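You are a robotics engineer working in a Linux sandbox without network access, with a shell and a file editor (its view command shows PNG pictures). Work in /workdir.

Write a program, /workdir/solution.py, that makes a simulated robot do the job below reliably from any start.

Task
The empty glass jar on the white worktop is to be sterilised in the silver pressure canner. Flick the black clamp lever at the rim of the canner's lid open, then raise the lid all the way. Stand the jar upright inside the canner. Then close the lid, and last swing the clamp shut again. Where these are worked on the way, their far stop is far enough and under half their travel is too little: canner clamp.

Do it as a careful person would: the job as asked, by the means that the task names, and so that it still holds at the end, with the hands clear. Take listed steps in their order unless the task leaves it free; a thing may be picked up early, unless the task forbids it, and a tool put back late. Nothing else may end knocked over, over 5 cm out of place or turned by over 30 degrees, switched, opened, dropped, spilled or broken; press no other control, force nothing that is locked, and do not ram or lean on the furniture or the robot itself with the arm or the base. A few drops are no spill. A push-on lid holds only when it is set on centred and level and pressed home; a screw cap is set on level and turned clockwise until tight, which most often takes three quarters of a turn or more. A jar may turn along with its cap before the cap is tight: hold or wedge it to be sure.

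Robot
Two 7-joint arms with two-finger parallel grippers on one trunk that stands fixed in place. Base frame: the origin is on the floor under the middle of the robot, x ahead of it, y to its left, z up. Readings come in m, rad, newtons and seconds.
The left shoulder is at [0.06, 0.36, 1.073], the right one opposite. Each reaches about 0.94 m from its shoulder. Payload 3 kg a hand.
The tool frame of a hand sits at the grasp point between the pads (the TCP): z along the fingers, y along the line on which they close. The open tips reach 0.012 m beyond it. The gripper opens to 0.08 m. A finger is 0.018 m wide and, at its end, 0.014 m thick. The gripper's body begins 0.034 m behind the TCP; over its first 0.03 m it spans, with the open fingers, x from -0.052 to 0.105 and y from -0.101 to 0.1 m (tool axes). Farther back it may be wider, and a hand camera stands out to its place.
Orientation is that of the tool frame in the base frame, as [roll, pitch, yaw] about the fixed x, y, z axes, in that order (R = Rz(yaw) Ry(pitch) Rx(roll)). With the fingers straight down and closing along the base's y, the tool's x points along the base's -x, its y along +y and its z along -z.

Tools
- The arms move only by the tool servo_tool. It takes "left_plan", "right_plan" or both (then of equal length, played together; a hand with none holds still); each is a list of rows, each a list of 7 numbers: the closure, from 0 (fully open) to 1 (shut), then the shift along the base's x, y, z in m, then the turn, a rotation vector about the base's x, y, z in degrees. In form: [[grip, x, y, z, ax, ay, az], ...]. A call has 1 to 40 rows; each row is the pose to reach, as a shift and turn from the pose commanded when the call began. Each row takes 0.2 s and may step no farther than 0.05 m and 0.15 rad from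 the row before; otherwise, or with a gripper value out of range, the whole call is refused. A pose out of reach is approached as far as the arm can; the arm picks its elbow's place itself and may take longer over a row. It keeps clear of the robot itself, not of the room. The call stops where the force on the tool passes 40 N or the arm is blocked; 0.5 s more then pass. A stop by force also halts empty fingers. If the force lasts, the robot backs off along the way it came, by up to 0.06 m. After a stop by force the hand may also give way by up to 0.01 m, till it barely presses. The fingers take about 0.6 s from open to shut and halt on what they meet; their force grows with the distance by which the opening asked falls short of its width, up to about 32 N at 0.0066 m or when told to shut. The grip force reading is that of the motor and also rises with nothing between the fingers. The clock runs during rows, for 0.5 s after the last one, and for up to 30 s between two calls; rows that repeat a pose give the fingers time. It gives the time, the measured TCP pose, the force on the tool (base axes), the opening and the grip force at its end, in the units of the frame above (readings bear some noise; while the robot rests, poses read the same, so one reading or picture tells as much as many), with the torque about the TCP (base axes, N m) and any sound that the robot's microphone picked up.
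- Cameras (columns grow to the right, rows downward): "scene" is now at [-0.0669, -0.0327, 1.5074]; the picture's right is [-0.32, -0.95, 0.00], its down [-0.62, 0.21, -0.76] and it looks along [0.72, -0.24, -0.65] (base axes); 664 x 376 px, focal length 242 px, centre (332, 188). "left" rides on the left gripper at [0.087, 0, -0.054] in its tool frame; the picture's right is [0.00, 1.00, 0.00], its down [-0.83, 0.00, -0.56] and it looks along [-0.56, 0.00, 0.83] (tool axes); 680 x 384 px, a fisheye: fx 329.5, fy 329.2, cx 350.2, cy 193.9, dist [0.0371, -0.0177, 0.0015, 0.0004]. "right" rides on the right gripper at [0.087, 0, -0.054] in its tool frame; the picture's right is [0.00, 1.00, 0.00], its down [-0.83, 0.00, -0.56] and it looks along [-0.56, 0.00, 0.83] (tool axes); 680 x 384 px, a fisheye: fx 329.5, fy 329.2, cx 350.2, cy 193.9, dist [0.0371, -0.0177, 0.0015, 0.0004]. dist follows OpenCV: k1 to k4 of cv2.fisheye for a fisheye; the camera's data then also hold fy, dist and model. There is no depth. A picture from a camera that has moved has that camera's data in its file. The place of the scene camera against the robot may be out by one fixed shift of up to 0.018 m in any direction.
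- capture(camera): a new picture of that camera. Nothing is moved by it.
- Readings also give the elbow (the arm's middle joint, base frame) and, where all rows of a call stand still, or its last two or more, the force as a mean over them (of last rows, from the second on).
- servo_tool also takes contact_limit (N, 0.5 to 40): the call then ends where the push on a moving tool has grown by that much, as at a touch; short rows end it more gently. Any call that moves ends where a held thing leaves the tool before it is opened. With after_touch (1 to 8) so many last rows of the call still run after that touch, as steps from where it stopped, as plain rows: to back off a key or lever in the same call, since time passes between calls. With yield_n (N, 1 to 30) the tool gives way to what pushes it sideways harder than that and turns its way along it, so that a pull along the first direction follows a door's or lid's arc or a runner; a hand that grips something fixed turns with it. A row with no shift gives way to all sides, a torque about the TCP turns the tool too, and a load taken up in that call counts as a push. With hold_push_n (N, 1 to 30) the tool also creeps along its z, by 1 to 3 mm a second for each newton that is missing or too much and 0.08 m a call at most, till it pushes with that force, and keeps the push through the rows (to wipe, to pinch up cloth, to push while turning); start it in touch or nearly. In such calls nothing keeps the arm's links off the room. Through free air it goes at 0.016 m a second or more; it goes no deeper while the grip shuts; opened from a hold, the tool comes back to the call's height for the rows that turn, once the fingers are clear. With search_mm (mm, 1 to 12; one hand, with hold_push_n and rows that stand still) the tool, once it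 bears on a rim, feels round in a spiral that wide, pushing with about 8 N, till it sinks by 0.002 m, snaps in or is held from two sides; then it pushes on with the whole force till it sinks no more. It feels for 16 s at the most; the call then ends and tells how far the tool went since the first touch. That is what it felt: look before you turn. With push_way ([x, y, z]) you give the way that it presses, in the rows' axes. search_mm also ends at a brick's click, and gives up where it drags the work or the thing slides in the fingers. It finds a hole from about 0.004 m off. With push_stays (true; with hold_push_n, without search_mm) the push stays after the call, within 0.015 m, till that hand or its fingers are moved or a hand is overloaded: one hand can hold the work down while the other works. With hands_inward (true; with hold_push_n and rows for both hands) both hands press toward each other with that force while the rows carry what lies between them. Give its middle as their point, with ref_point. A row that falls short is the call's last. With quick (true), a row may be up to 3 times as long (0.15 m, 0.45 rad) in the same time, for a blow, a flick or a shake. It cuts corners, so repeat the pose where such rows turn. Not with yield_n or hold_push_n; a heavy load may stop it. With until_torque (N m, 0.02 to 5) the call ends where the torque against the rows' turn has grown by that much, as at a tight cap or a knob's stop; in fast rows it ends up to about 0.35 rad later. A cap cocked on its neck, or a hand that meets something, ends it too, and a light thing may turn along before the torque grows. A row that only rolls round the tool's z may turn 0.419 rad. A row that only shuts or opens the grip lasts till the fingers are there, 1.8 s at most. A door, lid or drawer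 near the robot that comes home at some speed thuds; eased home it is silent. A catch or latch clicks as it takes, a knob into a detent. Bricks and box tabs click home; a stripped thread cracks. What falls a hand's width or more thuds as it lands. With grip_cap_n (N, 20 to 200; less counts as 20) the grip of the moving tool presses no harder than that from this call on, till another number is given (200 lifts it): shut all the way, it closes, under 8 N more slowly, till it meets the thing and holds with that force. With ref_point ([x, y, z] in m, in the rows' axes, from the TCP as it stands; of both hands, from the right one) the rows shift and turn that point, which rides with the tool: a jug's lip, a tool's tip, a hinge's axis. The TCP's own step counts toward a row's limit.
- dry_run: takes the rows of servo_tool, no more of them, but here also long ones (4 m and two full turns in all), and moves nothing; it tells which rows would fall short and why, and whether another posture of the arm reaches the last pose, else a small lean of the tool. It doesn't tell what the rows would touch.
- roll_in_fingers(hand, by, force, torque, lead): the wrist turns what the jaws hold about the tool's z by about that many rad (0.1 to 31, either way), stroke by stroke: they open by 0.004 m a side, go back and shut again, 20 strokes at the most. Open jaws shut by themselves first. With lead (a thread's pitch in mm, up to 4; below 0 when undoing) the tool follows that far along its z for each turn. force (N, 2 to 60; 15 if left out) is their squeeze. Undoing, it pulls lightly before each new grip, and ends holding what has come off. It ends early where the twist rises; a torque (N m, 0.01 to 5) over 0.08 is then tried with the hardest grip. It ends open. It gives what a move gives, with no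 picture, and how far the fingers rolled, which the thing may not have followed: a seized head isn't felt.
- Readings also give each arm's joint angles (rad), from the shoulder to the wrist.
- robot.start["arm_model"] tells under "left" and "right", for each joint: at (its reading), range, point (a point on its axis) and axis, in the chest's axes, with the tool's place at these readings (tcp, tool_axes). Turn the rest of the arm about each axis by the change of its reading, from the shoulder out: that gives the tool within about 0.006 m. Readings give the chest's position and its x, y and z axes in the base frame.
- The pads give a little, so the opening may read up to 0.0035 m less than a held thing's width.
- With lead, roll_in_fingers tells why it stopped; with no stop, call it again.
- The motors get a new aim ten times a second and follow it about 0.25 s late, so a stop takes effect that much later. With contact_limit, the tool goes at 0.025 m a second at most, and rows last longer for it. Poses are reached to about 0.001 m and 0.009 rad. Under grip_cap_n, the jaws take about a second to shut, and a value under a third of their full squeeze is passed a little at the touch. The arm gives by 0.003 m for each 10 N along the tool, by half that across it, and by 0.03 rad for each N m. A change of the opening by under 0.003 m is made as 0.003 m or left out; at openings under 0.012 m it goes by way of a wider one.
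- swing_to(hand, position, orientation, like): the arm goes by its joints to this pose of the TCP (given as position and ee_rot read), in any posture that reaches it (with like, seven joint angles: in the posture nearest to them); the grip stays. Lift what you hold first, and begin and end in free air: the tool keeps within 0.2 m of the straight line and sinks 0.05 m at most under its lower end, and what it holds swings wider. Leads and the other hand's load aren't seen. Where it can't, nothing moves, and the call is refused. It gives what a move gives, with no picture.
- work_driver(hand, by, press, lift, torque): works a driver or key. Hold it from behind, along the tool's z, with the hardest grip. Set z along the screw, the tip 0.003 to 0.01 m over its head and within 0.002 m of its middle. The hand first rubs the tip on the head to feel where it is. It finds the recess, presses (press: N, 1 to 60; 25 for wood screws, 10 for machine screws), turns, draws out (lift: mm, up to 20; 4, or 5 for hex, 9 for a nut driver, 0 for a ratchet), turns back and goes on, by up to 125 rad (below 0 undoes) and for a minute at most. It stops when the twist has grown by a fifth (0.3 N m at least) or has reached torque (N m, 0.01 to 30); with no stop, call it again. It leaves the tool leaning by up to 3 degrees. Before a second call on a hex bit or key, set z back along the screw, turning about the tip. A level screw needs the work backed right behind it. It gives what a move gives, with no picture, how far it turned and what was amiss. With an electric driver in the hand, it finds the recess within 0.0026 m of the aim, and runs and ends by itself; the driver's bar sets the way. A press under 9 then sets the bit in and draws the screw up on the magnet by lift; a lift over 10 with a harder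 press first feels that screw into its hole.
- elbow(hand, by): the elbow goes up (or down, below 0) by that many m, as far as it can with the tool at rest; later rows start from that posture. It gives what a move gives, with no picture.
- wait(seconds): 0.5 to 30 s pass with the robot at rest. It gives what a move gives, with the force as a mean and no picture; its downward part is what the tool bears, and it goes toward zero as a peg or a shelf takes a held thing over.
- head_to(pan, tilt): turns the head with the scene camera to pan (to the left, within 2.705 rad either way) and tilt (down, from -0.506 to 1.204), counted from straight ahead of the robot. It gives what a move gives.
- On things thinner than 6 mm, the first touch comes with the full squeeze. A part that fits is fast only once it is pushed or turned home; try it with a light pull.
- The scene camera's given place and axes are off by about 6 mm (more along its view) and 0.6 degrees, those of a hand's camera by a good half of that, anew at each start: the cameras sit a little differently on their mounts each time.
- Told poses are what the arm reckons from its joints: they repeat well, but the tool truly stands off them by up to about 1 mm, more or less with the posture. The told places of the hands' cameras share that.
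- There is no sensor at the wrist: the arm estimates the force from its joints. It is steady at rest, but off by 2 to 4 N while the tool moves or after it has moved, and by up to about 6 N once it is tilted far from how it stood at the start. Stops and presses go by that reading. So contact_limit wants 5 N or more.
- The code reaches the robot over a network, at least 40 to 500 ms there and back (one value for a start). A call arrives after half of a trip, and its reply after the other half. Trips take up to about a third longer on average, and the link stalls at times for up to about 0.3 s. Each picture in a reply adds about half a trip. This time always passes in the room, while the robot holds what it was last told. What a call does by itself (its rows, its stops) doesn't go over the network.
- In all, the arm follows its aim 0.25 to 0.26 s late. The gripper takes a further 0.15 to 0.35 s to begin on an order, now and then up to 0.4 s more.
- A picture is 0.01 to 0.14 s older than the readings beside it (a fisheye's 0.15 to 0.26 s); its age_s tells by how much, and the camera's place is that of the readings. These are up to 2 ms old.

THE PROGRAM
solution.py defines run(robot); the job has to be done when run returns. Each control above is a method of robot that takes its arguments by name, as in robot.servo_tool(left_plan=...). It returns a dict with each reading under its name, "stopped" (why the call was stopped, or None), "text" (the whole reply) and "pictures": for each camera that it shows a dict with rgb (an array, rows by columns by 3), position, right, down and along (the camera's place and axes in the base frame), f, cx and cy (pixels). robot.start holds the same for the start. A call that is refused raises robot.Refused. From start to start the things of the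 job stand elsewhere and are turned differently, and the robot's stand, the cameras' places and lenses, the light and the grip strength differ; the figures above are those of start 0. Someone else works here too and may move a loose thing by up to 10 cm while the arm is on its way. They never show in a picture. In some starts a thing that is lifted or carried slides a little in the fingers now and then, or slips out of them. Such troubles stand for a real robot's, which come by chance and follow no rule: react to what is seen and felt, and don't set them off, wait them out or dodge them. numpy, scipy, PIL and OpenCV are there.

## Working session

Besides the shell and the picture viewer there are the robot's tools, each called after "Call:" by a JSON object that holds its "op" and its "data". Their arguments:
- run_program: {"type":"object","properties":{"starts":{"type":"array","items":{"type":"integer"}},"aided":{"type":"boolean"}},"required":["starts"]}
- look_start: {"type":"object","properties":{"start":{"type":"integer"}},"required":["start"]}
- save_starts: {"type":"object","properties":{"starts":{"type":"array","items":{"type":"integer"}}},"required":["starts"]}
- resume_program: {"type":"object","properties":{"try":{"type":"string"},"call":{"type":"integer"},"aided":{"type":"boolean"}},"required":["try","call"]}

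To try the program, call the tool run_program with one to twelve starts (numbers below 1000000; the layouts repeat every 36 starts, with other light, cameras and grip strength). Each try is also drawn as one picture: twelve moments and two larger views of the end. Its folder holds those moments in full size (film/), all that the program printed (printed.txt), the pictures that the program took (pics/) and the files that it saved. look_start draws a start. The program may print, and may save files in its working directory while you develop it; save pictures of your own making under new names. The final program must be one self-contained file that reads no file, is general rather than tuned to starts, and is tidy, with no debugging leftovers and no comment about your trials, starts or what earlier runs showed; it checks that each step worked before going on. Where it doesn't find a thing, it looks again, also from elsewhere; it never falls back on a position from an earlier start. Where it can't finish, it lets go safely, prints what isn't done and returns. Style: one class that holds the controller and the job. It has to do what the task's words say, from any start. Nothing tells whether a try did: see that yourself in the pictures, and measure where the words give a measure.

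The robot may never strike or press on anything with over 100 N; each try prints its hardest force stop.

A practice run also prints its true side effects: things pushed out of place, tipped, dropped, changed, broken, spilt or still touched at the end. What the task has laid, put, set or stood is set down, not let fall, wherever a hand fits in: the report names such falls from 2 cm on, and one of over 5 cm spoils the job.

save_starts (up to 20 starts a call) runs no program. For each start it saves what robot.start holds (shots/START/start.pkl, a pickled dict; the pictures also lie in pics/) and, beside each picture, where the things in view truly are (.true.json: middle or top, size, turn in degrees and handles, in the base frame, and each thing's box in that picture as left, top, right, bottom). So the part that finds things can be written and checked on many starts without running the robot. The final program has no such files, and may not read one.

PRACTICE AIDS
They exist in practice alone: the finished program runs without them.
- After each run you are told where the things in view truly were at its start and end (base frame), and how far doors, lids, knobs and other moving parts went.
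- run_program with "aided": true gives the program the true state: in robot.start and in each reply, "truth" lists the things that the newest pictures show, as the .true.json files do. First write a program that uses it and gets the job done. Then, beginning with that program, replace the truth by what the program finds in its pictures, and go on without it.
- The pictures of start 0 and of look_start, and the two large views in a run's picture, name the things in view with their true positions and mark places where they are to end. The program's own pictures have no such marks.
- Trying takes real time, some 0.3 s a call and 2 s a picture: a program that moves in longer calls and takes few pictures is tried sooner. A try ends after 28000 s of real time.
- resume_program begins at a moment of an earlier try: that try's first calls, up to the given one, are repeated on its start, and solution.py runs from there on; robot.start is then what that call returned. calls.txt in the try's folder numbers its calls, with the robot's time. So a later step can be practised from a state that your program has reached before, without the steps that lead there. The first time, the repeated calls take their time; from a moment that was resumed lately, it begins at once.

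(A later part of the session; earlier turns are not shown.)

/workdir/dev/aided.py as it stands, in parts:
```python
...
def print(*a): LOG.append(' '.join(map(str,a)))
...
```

```bash
cd /workdir; for s in 1 4 7 10 22 30 32; do echo "== $s"; grep -B1 -E "look (jar_gripped|jar_lifted|over_pot|in_pot|placed)" runs/009_start$s/log.txt | grep -v '^--' | sed 's/ q \[.*\] / /; s/T \[[^]]*\]//; s/lid .* jar \[/jar [/' | paste - - | cut -c1-190; done; grep -h "look jar_" runs/009_start25/log.txt | sed 's/lid .* jar \[/jar [/'; sed -n '33,42p' runs/009_start25/log.txt | cut -c1-80
```

```text
== 1
grip       89.6 l [0.4638, -0.2183, 1.0158] err [-0.2 -0.3  4.8] 0.1 F [-1.1, -0.6, 7.7]  op 0.0652 31.2  	   look jar_gripped jar [0.464, -0.219, 0.959] 0
lift       91.4 l [0.4639, -0.2179, 1.0401] err [-0.1  0.1  0.1] 0.1 F [-0.7, 0.7, -6.0]  op 0.0652 30.4  	   look jar_lifted jar [0.464, -0.218, 0.983] 0
carry      97.8 l [0.549, 0.2572, 1.2054] err [0.  0.2 0.4] 0.1 F [-1.0, 0.2, -3.4]  op 0.065 30.1  	   look over_pot jar [0.549, 0.257, 1.145] 0
lower      101.0 l [0.5492, 0.2569, 1.0546] err [ 0.2 -0.1 -0.4] 0.1 F [-0.1, 1.3, -4.6]  op 0.065 30.3  	   look in_pot jar [0.549, 0.257, 0.994] 0
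up         106.9 l [0.5483, 0.2572, 1.0656] err [-0.7  0.2  0.6] 0.0 F [-2.0, 0.4, -0.7]  op 0.08 0.0  	   look placed jar [0.549, 0.257, 0.965] 0
== 4
grip       90.9 r [0.5627, -0.1786, 1.011] err [-0.3  0.4  0. ] 0.3 F [0.8, -1.6, 0.6]  op 0.0726 41.1  	   look jar_gripped jar [0.562, -0.179, 0.959] 0
lift       92.4 r [0.5629, -0.1791, 1.0396] err [-0.1 -0.1 -0.4] 0.4 F [1.8, -3.2, -3.2]  op 0.0724 40.5  	   look jar_lifted jar [0.563, -0.18, 0.988] 0
carry      97.7 r [0.4991, 0.1489, 1.2054] err [0.1 0.1 0.4] 0.2 F [1.9, -2.4, -3.4]  op 0.0682 41.1  	   look over_pot jar [0.499, 0.149, 1.147] 1
lower      100.7 r [0.4991, 0.1486, 1.055] err [ 0.1 -0.2  0. ] 0.2 F [0.0, -2.3, -2.0]  op 0.0682 41.1  	   look in_pot jar [0.499, 0.148, 0.997] 1
up         106.5 r [0.4984, 0.1487, 1.0651] err [-0.6 -0.1  0.1] 0.0 F [1.1, -2.7, -0.1]  op 0.08 0.0  	   look placed jar [0.499, 0.149, 0.965] 0
== 7
grip       99.0 r [0.6834, -0.2168, 1.0143] err [0.4 0.2 3.3] 0.2 F [-1.4, 0.4, 3.1]  op 0.0655 44.7  	   look jar_gripped jar [0.683, -0.217, 0.959] 0
lift       100.9 r [0.683, -0.2169, 1.0395] err [ 0.   0.1 -0.5] 0.1 F [-2.3, -0.8, -4.3]  op 0.0652 42.9  	   look jar_lifted jar [0.683, -0.217, 0.983] 0
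carry      106.5 r [0.5988, 0.0659, 1.2048] err [-0.2  0.4 -0.2] 0.2 F [0.2, -0.1, -3.0]  op 0.0652 42.5  	   look over_pot jar [0.599, 0.066, 1.148] 0
lower      109.9 r [0.599, 0.0652, 1.0548] err [-0.  -0.3 -0.2] 0.1 F [-1.9, -0.8, -3.1]  op 0.0652 43.0  	   look in_pot jar [0.599, 0.065, 0.998] 0
up         116.5 r [0.598, 0.0655, 1.0651] err [-1.  -0.   0.1] 0.1 F [-0.7, 0.6, -1.0]  op 0.08 0.0  	   look placed jar [0.599, 0.066, 0.965] 0
== 10
grip       90.9 l [0.5945, -0.1572, 1.0162] err [ 0.5 -0.2  5.2] 0.2 F [3.0, -2.4, 7.1]  op 0.0661 38.6  	   look jar_gripped jar [0.595, -0.158, 0.959] 0
lift       92.6 l [0.5942, -0.1567, 1.0405] err [0.2 0.3 0.5] 0.2 F [1.1, -0.2, -3.6]  op 0.0661 38.4  	   look jar_lifted jar [0.594, -0.157, 0.983] 0
!!carry    94.3 l [0.5952, -0.1562, 1.1036] err [ -84.8 -256.2 -101.4] 2.7 F [0.5, -1.0, -3.2]  op 0.0661 39.1   left hand out of reach, approached as far as the arm can: row 3 (row 3: the a
!!lower    95.8 l [0.595, -0.1563, 1.1035] err [ -85.  -256.3   48.5] 2.7 F [0.4, -0.8, -3.2]  op 0.0661 39.3   left hand out of reach, approached as far as the arm can: row 1 (row 1: the ar
up         106.1 l [0.6786, 0.0964, 1.0665] err [-1.4 -3.6  1.5] 0.5 F [-2.1, -7.8, 1.0]  op 0.0799 0.1  	   look placed jar [0.597, -0.168, 0.937] 90
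== 22
grip       97.9 r [0.5263, -0.266, 1.0111] err [0.3 0.  0.1] 0.2 F [-0.1, -0.1, 2.8]  op 0.0713 31.4  	   look jar_gripped jar [0.526, -0.266, 0.959] 0
lift       100.3 r [0.5262, -0.2658, 1.0397] err [ 0.2  0.2 -0.3] 0.2 F [-0.7, -1.3, -2.9]  op 0.0677 31.1  	   look jar_lifted jar [0.527, -0.266, 0.983] 0
carry      104.7 r [0.5498, -0.0518, 1.2053] err [0.8 0.2 0.3] 0.2 F [0.5, -1.9, -1.5]  op 0.0677 32.0  	   look over_pot jar [0.55, -0.052, 1.148] 0
lower      107.9 r [0.5494, -0.0518, 1.0549] err [ 0.4  0.2 -0.1] 0.2 F [-1.5, -0.2, -2.1]  op 0.0677 31.6  	   look in_pot jar [0.55, -0.052, 0.998] 0
up         114.2 r [0.5487, -0.0523, 1.065] err [-0.3 -0.3  0. ] 0.0 F [-0.5, -0.6, -1.6]  op 0.0796 0.0  	   look placed jar [0.55, -0.052, 0.965] 0
== 30
grip       92.8 r [0.4202, -0.1249, 1.0158] err [0.2 1.1 4.8] 0.4 F [1.0, 1.2, 9.9]  op 0.0671 28.1  	   look jar_gripped jar [0.421, -0.126, 0.959] 0
lift       94.5 r [0.4198, -0.1261, 1.0398] err [-0.2 -0.1 -0.2] 0.2 F [0.5, -1.2, -3.2]  op 0.0671 28.5  	   look jar_lifted jar [0.421, -0.127, 0.983] 0
carry      99.0 r [0.5504, 0.0869, 1.2051] err [0.4 0.1 0.1] 0.2 F [-0.3, 1.1, -2.6]  op 0.0671 28.7  	   look over_pot jar [0.552, 0.086, 1.148] 0
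lower      102.2 r [0.5497, 0.0865, 1.0551] err [-0.3 -0.3  0.1] 0.2 F [0.4, 0.1, -2.9]  op 0.0671 28.2  	   look in_pot jar [0.551, 0.085, 0.998] 0
up         108.4 r [0.55, 0.0863, 1.0654] err [-0.  -0.5  0.4] 0.0 F [-0.7, -0.5, 0.1]  op 0.08 0.0  	   look placed jar [0.552, 0.086, 0.965] 0
== 32
grip       97.5 r [0.6579, -0.1309, 1.0159] err [-0.1  0.1  4.9] 0.2 F [-1.9, 0.9, 7.5]  op 0.0687 28.9  	   look jar_gripped jar [0.658, -0.131, 0.959] 0
lift       99.6 r [0.6578, -0.1309, 1.0409] err [-0.2  0.1  0.9] 0.1 F [0.4, 1.5, -2.4]  op 0.0687 29.1  	   look jar_lifted jar [0.658, -0.131, 0.984] 0
grip       130.8 l [0.602, -0.0712, 1.0141] err [ 0.  -0.2  3.1] 0.2 F [-1.3, 0.8, 4.0]  op 0.0653 29.4  	   look jar_gripped jar [0.603, -0.072, 0.959] 0
lift       132.8 l [0.6012, -0.071, 1.0396] err [-0.8  0.  -0.4] 0.2 F [0.1, 0.5, -2.4]  op 0.0653 29.5  	   look jar_lifted jar [0.602, -0.071, 0.984] 0
carry      138.7 l [0.5489, 0.2729, 1.2052] err [-0.1  0.1  0.2] 0.2 F [1.3, -1.0, -3.1]  op 0.0649 28.6  	   look over_pot jar [0.549, 0.273, 1.142] 0
lower      142.2 l [0.5487, 0.2726, 1.0552] err [-0.3 -0.2  0.2] 0.2 F [1.1, -0.2, -3.6]  op 0.0649 28.6  	   look in_pot jar [0.55, 0.273, 0.992] 0
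up         148.5 l [0.5483, 0.2726, 1.0649] err [-0.7 -0.2 -0.1] 0.0 F [0.6, 0.0, -0.5]  op 0.0799 0.1  	   look placed jar [0.549, 0.273, 0.965] 0
   look jar_wide jar [0.757, -0.155, 0.959] 0
   look jar_near jar [0.766, -0.085, 0.959] 0
   look jar_wide jar [0.766, -0.085, 0.959] 0
   look jar_near jar [0.766, -0.085, 0.959] 0
   look jar_gripped jar [0.766, -0.085, 0.959] 0
   look jar_lifted jar [0.766, -0.085, 0.959] 0
   look jar_wide jar [0.766, -0.085, 0.959] 0
   look jar_near jar [0.766, -0.085, 0.959] 0
   look jar_gripped jar [0.766, -0.085, 0.959] 0
   look jar_lifted jar [0.766, -0.085, 0.959] 0
   look jar_wide jar [0.766, -0.085, 0.959] 0
   look jar_near jar [0.766, -0.085, 0.959] 0
   look jar_gripped jar [0.766, -0.085, 0.959] 0
   look jar_lifted jar [0.766, -0.085, 0.959] 0
hand left 0.822263641541015 0.8666221783453272
park       73.8 l [0.3291, 0.4402, 1.3301] err [-0.9  0.2  0.1] 0.2 F [-1.1, -1.
jar look   78.6 r [0.5987, -0.1553, 1.2503] err [-0.3 -0.3  0.3] 0.4 F [0.4, 2.4
   look jar_wide lid [0.774, 0.215, 1.075] [-0.01, 1.0, 0.0] 73.0 clamp 90.0 jar
over jar   84.2 r [0.7567, -0.1548, 1.0602] err [-0.3  0.2  0.2] 0.4 F [-0.2, 2.
   look jar_near lid [0.774, 0.215, 1.075] [-0.01, 1.0, 0.0] 73.0 clamp 90.0 jar
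back       86.3 r [0.6185, -0.1559, 1.1584] err [-0.5 -0.9 -1.6] 0.4 F [1.0, 0.3
jar look   90.5 r [0.599, -0.0849, 1.2502] err [-0.   0.1  0.2] 0.5 F [0.3, 1.8,
   look jar_wide lid [0.774, 0.215, 1.075] [-0.01, 1.0, 0.0] 73.0 clamp 90.0 jar
!!over jar 96.3 r [0.7463, -0.0858, 1.0611] err [-19.7  -0.8   1.1] 0.5 F [1.0, 
```

```bash
cd /workdir; ls; ls runs; cat dev/aided.py
```

```text
dev
pics
runs
shots
solution.py
start0
tab.py
002_start1
004_start0
005_start0
006_start0
007_start0
008_start0
009_start1
009_start10
009_start11
009_start22
009_start25
009_start28
009_start30
009_start32
009_start4
009_start7
import pickle
import numpy as np
from scipy.spatial.transform import Rotation

LOG=[]
def print(*a): LOG.append(' '.join(map(str,a)))
UP=np.array([0,0,1.])
def turn(axis,deg): return Rotation.from_euler(axis,deg,degrees=True).as_matrix()
def down(yaw=0,pitch=0): return turn('z',yaw)@turn('y',180-pitch)
SH={'left':np.array([0.06,0.36]),'right':np.array([0.06,-0.36])}
PARK={'left':np.array([0.33,0.44,1.33]),'right':np.array([0.33,-0.42,1.33])}
HINGE=np.array([0.125,0,1.075]); KNOB=np.array([-0.05,0,1.105]); WING=np.array([-0.131,0,1.107])

class Job:
    def __init__(s,robot):
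        s.r=robot; s.s=robot.start; s.g={h:0. for h in SH}; s.saved=[]; s.tr={}; s.log=[]
        s.cmd={h:s.pose(h) for h in SH}
        s.note(robot.start)
    def note(s,d):
        for t in d.get('truth',[]):
            if 'size' in t or 'pivot' in t: s.tr[t['name']]=t
    def pose(s,h): return np.array(s.s[h+'_position']),Rotation.from_euler('xyz',s.s[h+'_ee_rot']).as_matrix()
    def show(s,h,tag=''):
        d=s.s; p,R=s.pose(h)
        s.log.append((tag,h,d[h+'_joint angles'],d[h+'_position']))
        print(f"{tag:10s}",d['t'],h[0],d[h+'_position'],'err',np.round((p-s.cmd[h][0])*1000,1),round(np.degrees(Rotation.from_matrix(R@s.cmd[h][1].T).magnitude()),1),'F',d[h+'_contact_force'],'T',d[h+'_wrist_torque'],'op',d[h+'_opening'],d[h+'_grip_force'],'q',[round(x,2) for x in d[h+'_joint angles']],d['stopped'] or '',d.get('heard',''),*[l for l in d['text'].split('\n') if 'short' in l])
    def move(s,h,poses,tag='',opening=None,step=0.04,astep=0.13,hold=0,**kw):
        if opening is not None: s.g[h]=1-opening/0.08
        p,R=s.cmd[h]; pts=[]
        for q,Q in poses:
            q=np.array(q,float); Q=R if Q is None else Q
            rv=Rotation.from_matrix(Q@R.T).as_rotvec()
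            n=max(1,int(np.ceil(max(np.linalg.norm(q-p)/step,np.linalg.norm(rv)/astep))))
            for i in range(1,n+1): pts.append((p+(q-p)*i/n,Rotation.from_rotvec(rv*i/n).as_matrix()@R))
            p,R=q,Q
        pts+=[pts[-1]]*hold
        while pts:
            ch,pts=pts[:40],pts[40:]
            p0,R0=s.cmd[h]
            while len(ch)>1 and max(Rotation.from_matrix(Q@R0.T).magnitude() for q,Q in ch)>2.9: pts.insert(0,ch.pop())
            rows=[[float(x) for x in (s.g[h],*(q-p0),*Rotation.from_matrix(Q@R0.T).as_rotvec(degrees=True))] for q,Q in ch]
            s.s=s.r.servo_tool(**{h+'_plan':rows},**kw)
            s.cmd[h]=ch[-1]
            bad=s.s['stopped'] or np.linalg.norm(s.pose(h)[0]-ch[-1][0])>0.008
            s.show(h,('!!' if bad else '')+tag)
            if bad: s.cmd[h]=s.pose(h)
            if s.s['stopped']: return False
        return True
    def grip(s,h,opening,tag='grip',**kw):
        s.g[h]=float(np.clip(1-opening/0.08,0,1))
        s.s=s.r.servo_tool(**{h+'_plan':[[s.g[h],0,0,0,0,0,0]]*2},**kw); s.show(h,tag)
        return s.s[h+'_opening']
    def look(s,c,name):
        d=s.r.capture(camera=c); p=d['pictures'][c]; s.note(d)
        s.saved.append((name,c,{k:v for k,v in p.items() if k!='rgb'},d.get('truth'),s.pose(c) if c!='scene' else None,s.s.get(c+'_opening')))
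        l=s.tr.get('canner lid',{}); j=s.tr.get('cream jar',{})
        print('   look',name,'lid',l.get('pivot'),l.get('axis'),l.get('now'),'clamp',s.tr.get('canner clamp',{}).get('now'),'jar',j.get('centre'),j.get('tilt'))
        return p
    def at(s,p): return s.C+turn('z',s.yaw)@np.array(p,float)
    def canner_truth(s):
        l=s.tr['canner lid']; s.yaw=np.degrees(np.arctan2(-l['axis'][0],l['axis'][1]))
        s.C=np.array(l['pivot'])-turn('z',s.yaw)@HINGE; s.C[2]=0
        s.clamp=s.tr['canner clamp']['now']
    def measure(s,name):
        s.move('left',[(s.at([-0.105,0,1.22]),down(s.yaw))],'look',opening=0.08,hold=2)
        s.look('left',name); s.canner_truth()
    def park(s,h):
        p,R=s.cmd[h]
        s.move(h,[(PARK[h],down())],'park')
    def turn_clamp(s,goal):
        h='left'; W=s.at(WING); y0=s.yaw+s.clamp-180; y1=s.yaw+goal-180
        s.move(h,[(W+0.08*UP,down(s.yaw-90)),(W+0.03*UP,down(y0))],'over wing',opening=0.04)
        s.move(h,[(W,None)],'wing',contact_limit=8)
        s.grip(h,0,grip_cap_n=200)
        s.move(h,[(W,down(y1+3*np.sign(y1-y0)))],'turn',astep=0.08,hold=1)
        s.grip(h,0.04)
        s.move(h,[(W+0.04*UP,None),(W+0.08*UP,down(s.yaw-90))],'off wing')
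    def lid_point(s,a,p): return s.at(HINGE+turn('y',a)@(np.array(p)-HINGE))
    def knob(s,a): return s.lid_point(a,KNOB),down(s.yaw)
    def edge(s,a,out=0):
        return s.lid_point(a,[-0.05,-0.093-out,1.078]),turn('z',s.yaw)@turn('y',a-90)@down(90,90)
    def open_lid(s):
        l,r='left','right'
        K,R=s.knob(0)
        s.move(l,[(K+0.035*UP,R)],'over knob',opening=0.06)
        s.move(l,[(K,R)],'knob',contact_limit=8)
        s.grip(l,0,grip_cap_n=200)
        s.move(l,[s.knob(a) for a in range(2,31,2)],'lid30')
        p,R=s.edge(30,0.07)
        s.move(r,[([0.42,min(p[1]-0.05,-0.2),1.27],down(90,45)),(p,R)],'side',opening=0.05)
        s.move(r,[s.edge(30)],'edge',step=0.02)
        w=s.grip(r,0,grip_cap_n=20); s.grip(r,w+0.006)
        s.grip(l,0.06)
        K=s.cmd[l][0]
        s.move(l,[(K+0.06*UP,None),(PARK[l],down())],'park')
        s.move(r,[s.edge(a) for a in range(33,97,3)],'lid96')
        s.move(r,[s.edge(a) for a in (97,98,99,99.5,100,100.5,101)],'lid100',contact_limit=5)
        s.grip(r,0.05)
        s.leave_edge(100)
    def leave_edge(s,a):
        p,R=s.edge(a,0.05)
        s.move('right',[(p,R),([min(p[0],s.C[0]-0.05),p[1]-0.03,1.25],None),([0.42,min(p[1]-0.05,-0.2),1.27],down(90,45)),(PARK['right'],down())],'leave')
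    def close_lid(s):
        l,r='left','right'
        s.park(l)
        p,R=s.edge(100,0.05)
        s.move(r,[([0.42,min(p[1]-0.05,-0.2),1.27],down(90,45)),([s.C[0]-0.05,p[1]-0.03,1.25],R),(p,R)],'side',opening=0.05)
        s.move(r,[s.edge(100)],'edge',step=0.02)
        w=s.grip(r,0,grip_cap_n=20); s.grip(r,w+0.006)
        s.move(r,[s.edge(a) for a in np.linspace(100,30.8,24)[1:]],'lid30')
        K,R=s.knob(30)
        s.move(l,[(K+[-0.08,0.08,0.09],R),(K+0.05*UP,R)],'over knob',opening=0.06,hold=2); s.look(l,'knob30')
        s.move(l,[(K,R)],'knob',contact_limit=8)
        s.grip(l,0,grip_cap_n=200)
        s.grip(r,0.05)
        s.leave_edge(30)
        s.move(l,[s.knob(a) for a in range(28,3,-2)],'lid4')
        s.move(l,[s.knob(a) for a in np.arange(3.5,-1.1,-0.5)],'lid0',contact_limit=7)
        s.grip(l,0.06)
        s.move(l,[(s.cmd[l][0]+0.05*UP,None)],'off knob')
    def reach(s,h,p): return np.linalg.norm(np.array(p[:2])-SH[h])
    def lean(s,h,p,yaw):
        """pose over p, leaning outward as far as the reach needs"""
        d=np.array(p[:2])-SH[h]; rho=np.linalg.norm(d)
        for t in range(0,40,3):
            a=np.radians(t)
            if np.hypot(rho-0.207*np.sin(a)-0.088*np.cos(a),p[2]-1.073+0.207*np.cos(a)-0.088*np.sin(a))<0.705: break
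        return np.array(p,float),Rotation.from_rotvec(a*np.array([d[1],-d[0],0])/rho).as_matrix()@down(yaw)
    def grasp_yaw(s,h,J):
        d=s.C[:2]-J[:2]; yaw=np.degrees(np.arctan2(d[1],d[0]))
        e=J[:2]-SH[h]; az=np.degrees(np.arctan2(e[1],e[0]))
        return min(yaw,az+105) if h=='left' else yaw
    def pick(s,h):
        for k in range(4):
            J=np.array(s.tr['cream jar']['centre'])
            s.move(h,[s.lean(h,[min(J[0]-0.1,s.C[0]-0.05),J[1],1.25],0)],'jar look',opening=0.08,hold=2); s.look(h,'jar_wide')
            J=np.array(s.tr['cream jar']['centre'])
            yaw=s.grasp_yaw(h,J); xs=min(J[0],s.C[0]+0.04)
            s.move(h,[s.lean(h,[min(xs,s.C[0]-0.03),J[1],1.16],yaw),s.lean(h,[xs,J[1],1.065],yaw),s.lean(h,[*J[:2],1.06],yaw)],'over jar',hold=2); s.look(h,'jar_near')
            J2=np.array(s.tr['cream jar']['centre'])
            if np.linalg.norm(J2-J)>0.004:
                s.move(h,[s.lean(h,[xs,J[1],1.065],yaw),s.lean(h,[min(xs,s.C[0]-0.03),J[1],1.16],yaw)],'back'); continue
            s.move(h,[([*J[:2],1.035],down(yaw)),([*J[:2],1.011],None)],'jar',contact_limit=7)
            s.grip(h,0,grip_cap_n=200); s.look(h,'jar_gripped')
            s.move(h,[s.lean(h,[*J[:2],1.04],yaw)],'lift',step=0.015,hold=1); s.look(h,'jar_lifted')
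            if s.s[h+'_opening']>0.055: return J,yaw
            s.grip(h,0.08); s.move(h,[s.lean(h,[xs,J[1],1.065],yaw),s.lean(h,[min(xs,s.C[0]-0.03),J[1],1.16],yaw)],'back')
    def jar(s):
        J=np.array(s.tr['cream jar']['centre'])
        h='right' if s.reach('right',s.C)<0.765 else 'left'
        print('hand',h,s.reach('right',s.C),s.reach('left',J))
        if h=='left' and s.reach('left',J)>0.765:
            s.park('left')
            J,yaw=s.pick('right')
            T=s.at([-0.06,-0.27,0])
            s.move('right',[([*T[:2],1.04],None)],'relay',step=0.03)
            s.move('right',[([*T[:2],1.0],None)],'set',contact_limit=6)
            s.grip('right',0.08); s.move('right',[([*T[:2],1.07],None)],'up',hold=2); s.look('right','jar_near')
            s.move('right',[([*T[:2],1.2],None)],'up'); s.park('right')
        if h=='right': s.park('left')
        J,yaw=s.pick(h)
        xs=min(J[0],s.C[0]-0.01)
        s.move(h,[s.lean(h,[xs,J[1],1.06],yaw),s.lean(h,[xs,J[1],1.205],yaw),s.lean(h,[*s.C[:2],1.205],yaw)],'carry',step=0.03,hold=2); s.look(h,'over_pot')
        s.move(h,[s.lean(h,[*s.C[:2],z],yaw) for z in (1.17,1.14,1.11,1.08)]+[([*s.C[:2],1.055],down(yaw))],'lower',step=0.03,hold=2); s.look(h,'in_pot')
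        s.move(h,[([*s.C[:2],1.0],None)],'set',contact_limit=6)
        s.grip(h,0.08)
        s.move(h,[([*s.C[:2],1.065],None)],'up',step=0.02,hold=2); s.look(h,'placed')
        s.move(h,[s.lean(h,[*s.C[:2],1.12],yaw),s.lean(h,s.at([-0.08,0,1.2]),yaw)],'up')
        if h=='right': s.park(h)
    def run(s):
        s.move('left',[([0.38,0.27,1.36],down())],'survey',hold=2); s.look('left','survey')
        s.move('right',[([0.38,-0.2,1.33],down())],'survey',hold=2); s.look('right','survey')
        s.canner_truth(); s.park('right')
        s.measure('shut'); s.turn_clamp(90); s.measure('unclamped')
        s.open_lid(); s.measure('open')
        s.jar(); s.measure('open_jar')
        s.close_lid(); s.measure('closed'); s.turn_clamp(0); s.measure('end'); s.park('left')
def run(robot):
    j=Job(robot)
    try: j.run()
    finally:
        pickle.dump((j.saved,j.log),open('caps.pkl','wb')); open('log.txt','w').write('\n'.join(LOG))
```

```bash
cd /workdir; cat dev/cam.py dev/kin.py dev/mont.py; ls dev; nproc; free -g; python -c "import cv2, scipy, numpy; print(cv2.__version__, scipy.__version__, numpy.__version__)"
```

```text
import numpy as np, cv2, pickle, json
from PIL import Image
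def loadpic(png):
    d=json.load(open(png[:-4]+'.json')); d={k:(np.array(v) if isinstance(v,list) else v) for k,v in d.items()}
    d['rgb']=np.array(Image.open(png).convert('RGB')); return d
def proj(p,P):
    P=np.asarray(P,float)-p['position']
    x,y,z=P@p['right'],P@p['down'],P@p['along']
    if 'dist' in p:
        r=np.hypot(x,y)+1e-12; th=np.arctan2(r,z); k=p['dist']
        td=th*(1+k[0]*th**2+k[1]*th**4+k[2]*th**6+k[3]*th**8)
        return np.stack([p['cx']+p['f']*td*x/r,p['cy']+p['fy']*td*y/r],-1)
    return np.stack([p['cx']+p['f']*x/z,p['cy']+p['f']*y/z],-1)
def ray(p,uv):
    uv=np.asarray(uv,float)
    a=(uv[...,0]-p['cx'])/p['f']; b=(uv[...,1]-p['cy'])/p.get('fy',p['f'])
    if 'dist' in p:
        td=np.hypot(a,b)+1e-12; th=td.copy(); k=p['dist']
        for _ in range(8): th=td/(1+k[0]*th**2+k[1]*th**4+k[2]*th**6+k[3]*th**8)
        x,y,z=np.sin(th)*a/td,np.sin(th)*b/td,np.cos(th)
    else:
        n=np.sqrt(a*a+b*b+1); x,y,z=a/n,b/n,1/n
    return x[...,None]*p['right']+y[...,None]*p['down']+z[...,None]*p['along']
def ortho(p,origin,u,v,ext,res):
    """picture of plane origin+a*u+b*v ; rows b descending"""
    a=np.arange(ext[0],ext[1],res); b=np.arange(ext[3],ext[2],-res)
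    A,Bb=np.meshgrid(a,b)
    uv=proj(p,np.array(origin)+A[...,None]*np.array(u)+Bb[...,None]*np.array(v)).astype(np.float32)
    return cv2.remap(p['rgb'],uv[...,0],uv[...,1],cv2.INTER_CUBIC)
def grid(im,ext,res,step=0.01):
    im=im.copy(); o=im.copy()
    for a in np.arange(np.ceil(ext[0]/step),ext[1]/step):
        x=int(round((a*step-ext[0])/res)); cv2.line(o,(x,0),(x,im.shape[0]),(255,0,255),1)
        if a%2==0: cv2.putText(im,f'{a*step:.2f}',(x-12,12),0,0.35,(255,255,0),1)
    for b in np.arange(np.ceil(ext[2]/step),ext[3]/step):
        y=int(round((ext[3]-b*step)/res)); cv2.line(o,(0,y),(im.shape[1],y),(255,0,255),1)
        if b%2==0: cv2.putText(im,f'{b*step:.2f}',(0,y+4),0,0.35,(255,255,0),1)
    return cv2.addWeighted(im,0.75,o,0.25,0)
import numpy as np,pickle
from scipy.spatial.transform import Rotation as Rot
from scipy.optimize import least_squares
M=pickle.load(open('/workdir/shots/0/start.pkl','rb'))['arm_model']
def fk(h,q,full=False):
    m=M[h]; R=np.eye(3); t=np.zeros(3); pts=[]; axs=[]
    for i in range(7):
        a=np.array(m['axis'][i]); a/=np.linalg.norm(a); p=np.array(m['point'][i])
        pts.append(R@p+t+[0,0,1.073]); axs.append(R@a)
        Ri=Rot.from_rotvec(a*(q[i]-m['at'][i])).as_matrix()
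        t=R@(p-Ri@p)+t; R=R@Ri
    P=R@np.array(m['tcp'])+t+[0,0,1.073]; T=R@np.array(m['tool_axes']).T
    return (P,T,np.array(pts),np.array(axs)) if full else (P,T)
def ik(h,P,T,q0,w=0.003):
    lo,hi=np.array(M[h]['range']).T
    def f(q):
        p,t=fk(h,q); return np.r_[p-P,0.2*Rot.from_matrix(t@T.T).as_rotvec(),w*(q-q0)]
    r=least_squares(f,np.clip(q0,lo+1e-3,hi-1e-3),bounds=(lo,hi)); return r.x,np.linalg.norm(r.fun[:6])
def turn(axis,deg): return Rot.from_euler(axis,deg,degrees=True).as_matrix()
def down(yaw=0,pitch=0): return turn('z',yaw)@turn('y',180-pitch)
import sys,glob
from PIL import Image
def mont(files,out,cols=2,scale=1.0):
    ims=[Image.open(f).convert('RGB') for f in files]
    w=int(max(i.width for i in ims)*scale);h=int(max(i.height for i in ims)*scale)
    W=Image.new('RGB',(w*cols,h*((len(ims)+cols-1)//cols)))
    for k,i in enumerate(ims): W.paste(i.resize((int(i.width*scale),int(i.height*scale)),Image.LANCZOS),(w*(k%cols),h*(k//cols)))
    W.save(out)
if __name__=='__main__':
    mont(sys.argv[4:],sys.argv[1],int(sys.argv[2]),float(sys.argv[3]))
aided.py
base.py
cam.py
e1.py
e2.py
e3.py
e4.py
kin.py
mont.py
t1.py
t2.py
t3.py
2
               total        used        free      shared  buff/cache   available
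Mem:               3           0           3           0           0           3
Swap:              0           0           0
4.12.0 1.16.1 2.3.5
```

```bash
cd /workdir; python dev/mont.py /tmp/m.png 2 1.0 start0/pics/000_scene.png start0/pics/000_left.png start0/pics/000_right.png; ls runs/008_start0/pics | grep png; cat runs/008_start0/log.txt | cut -c1-250 | head -120
```

```text
000_left.png
000_right.png
000_scene.png
002_left.png
004_right.png
008_left.png
020_left.png
042_left.png
046_right.png
049_right.png
052_right.png
055_right.png
057_right.png
060_right.png
065_right.png
070_left.png
080_left.png
093_left.png
102_left.pngcat: runs/008_start0/log.txt: No such file or directory
```

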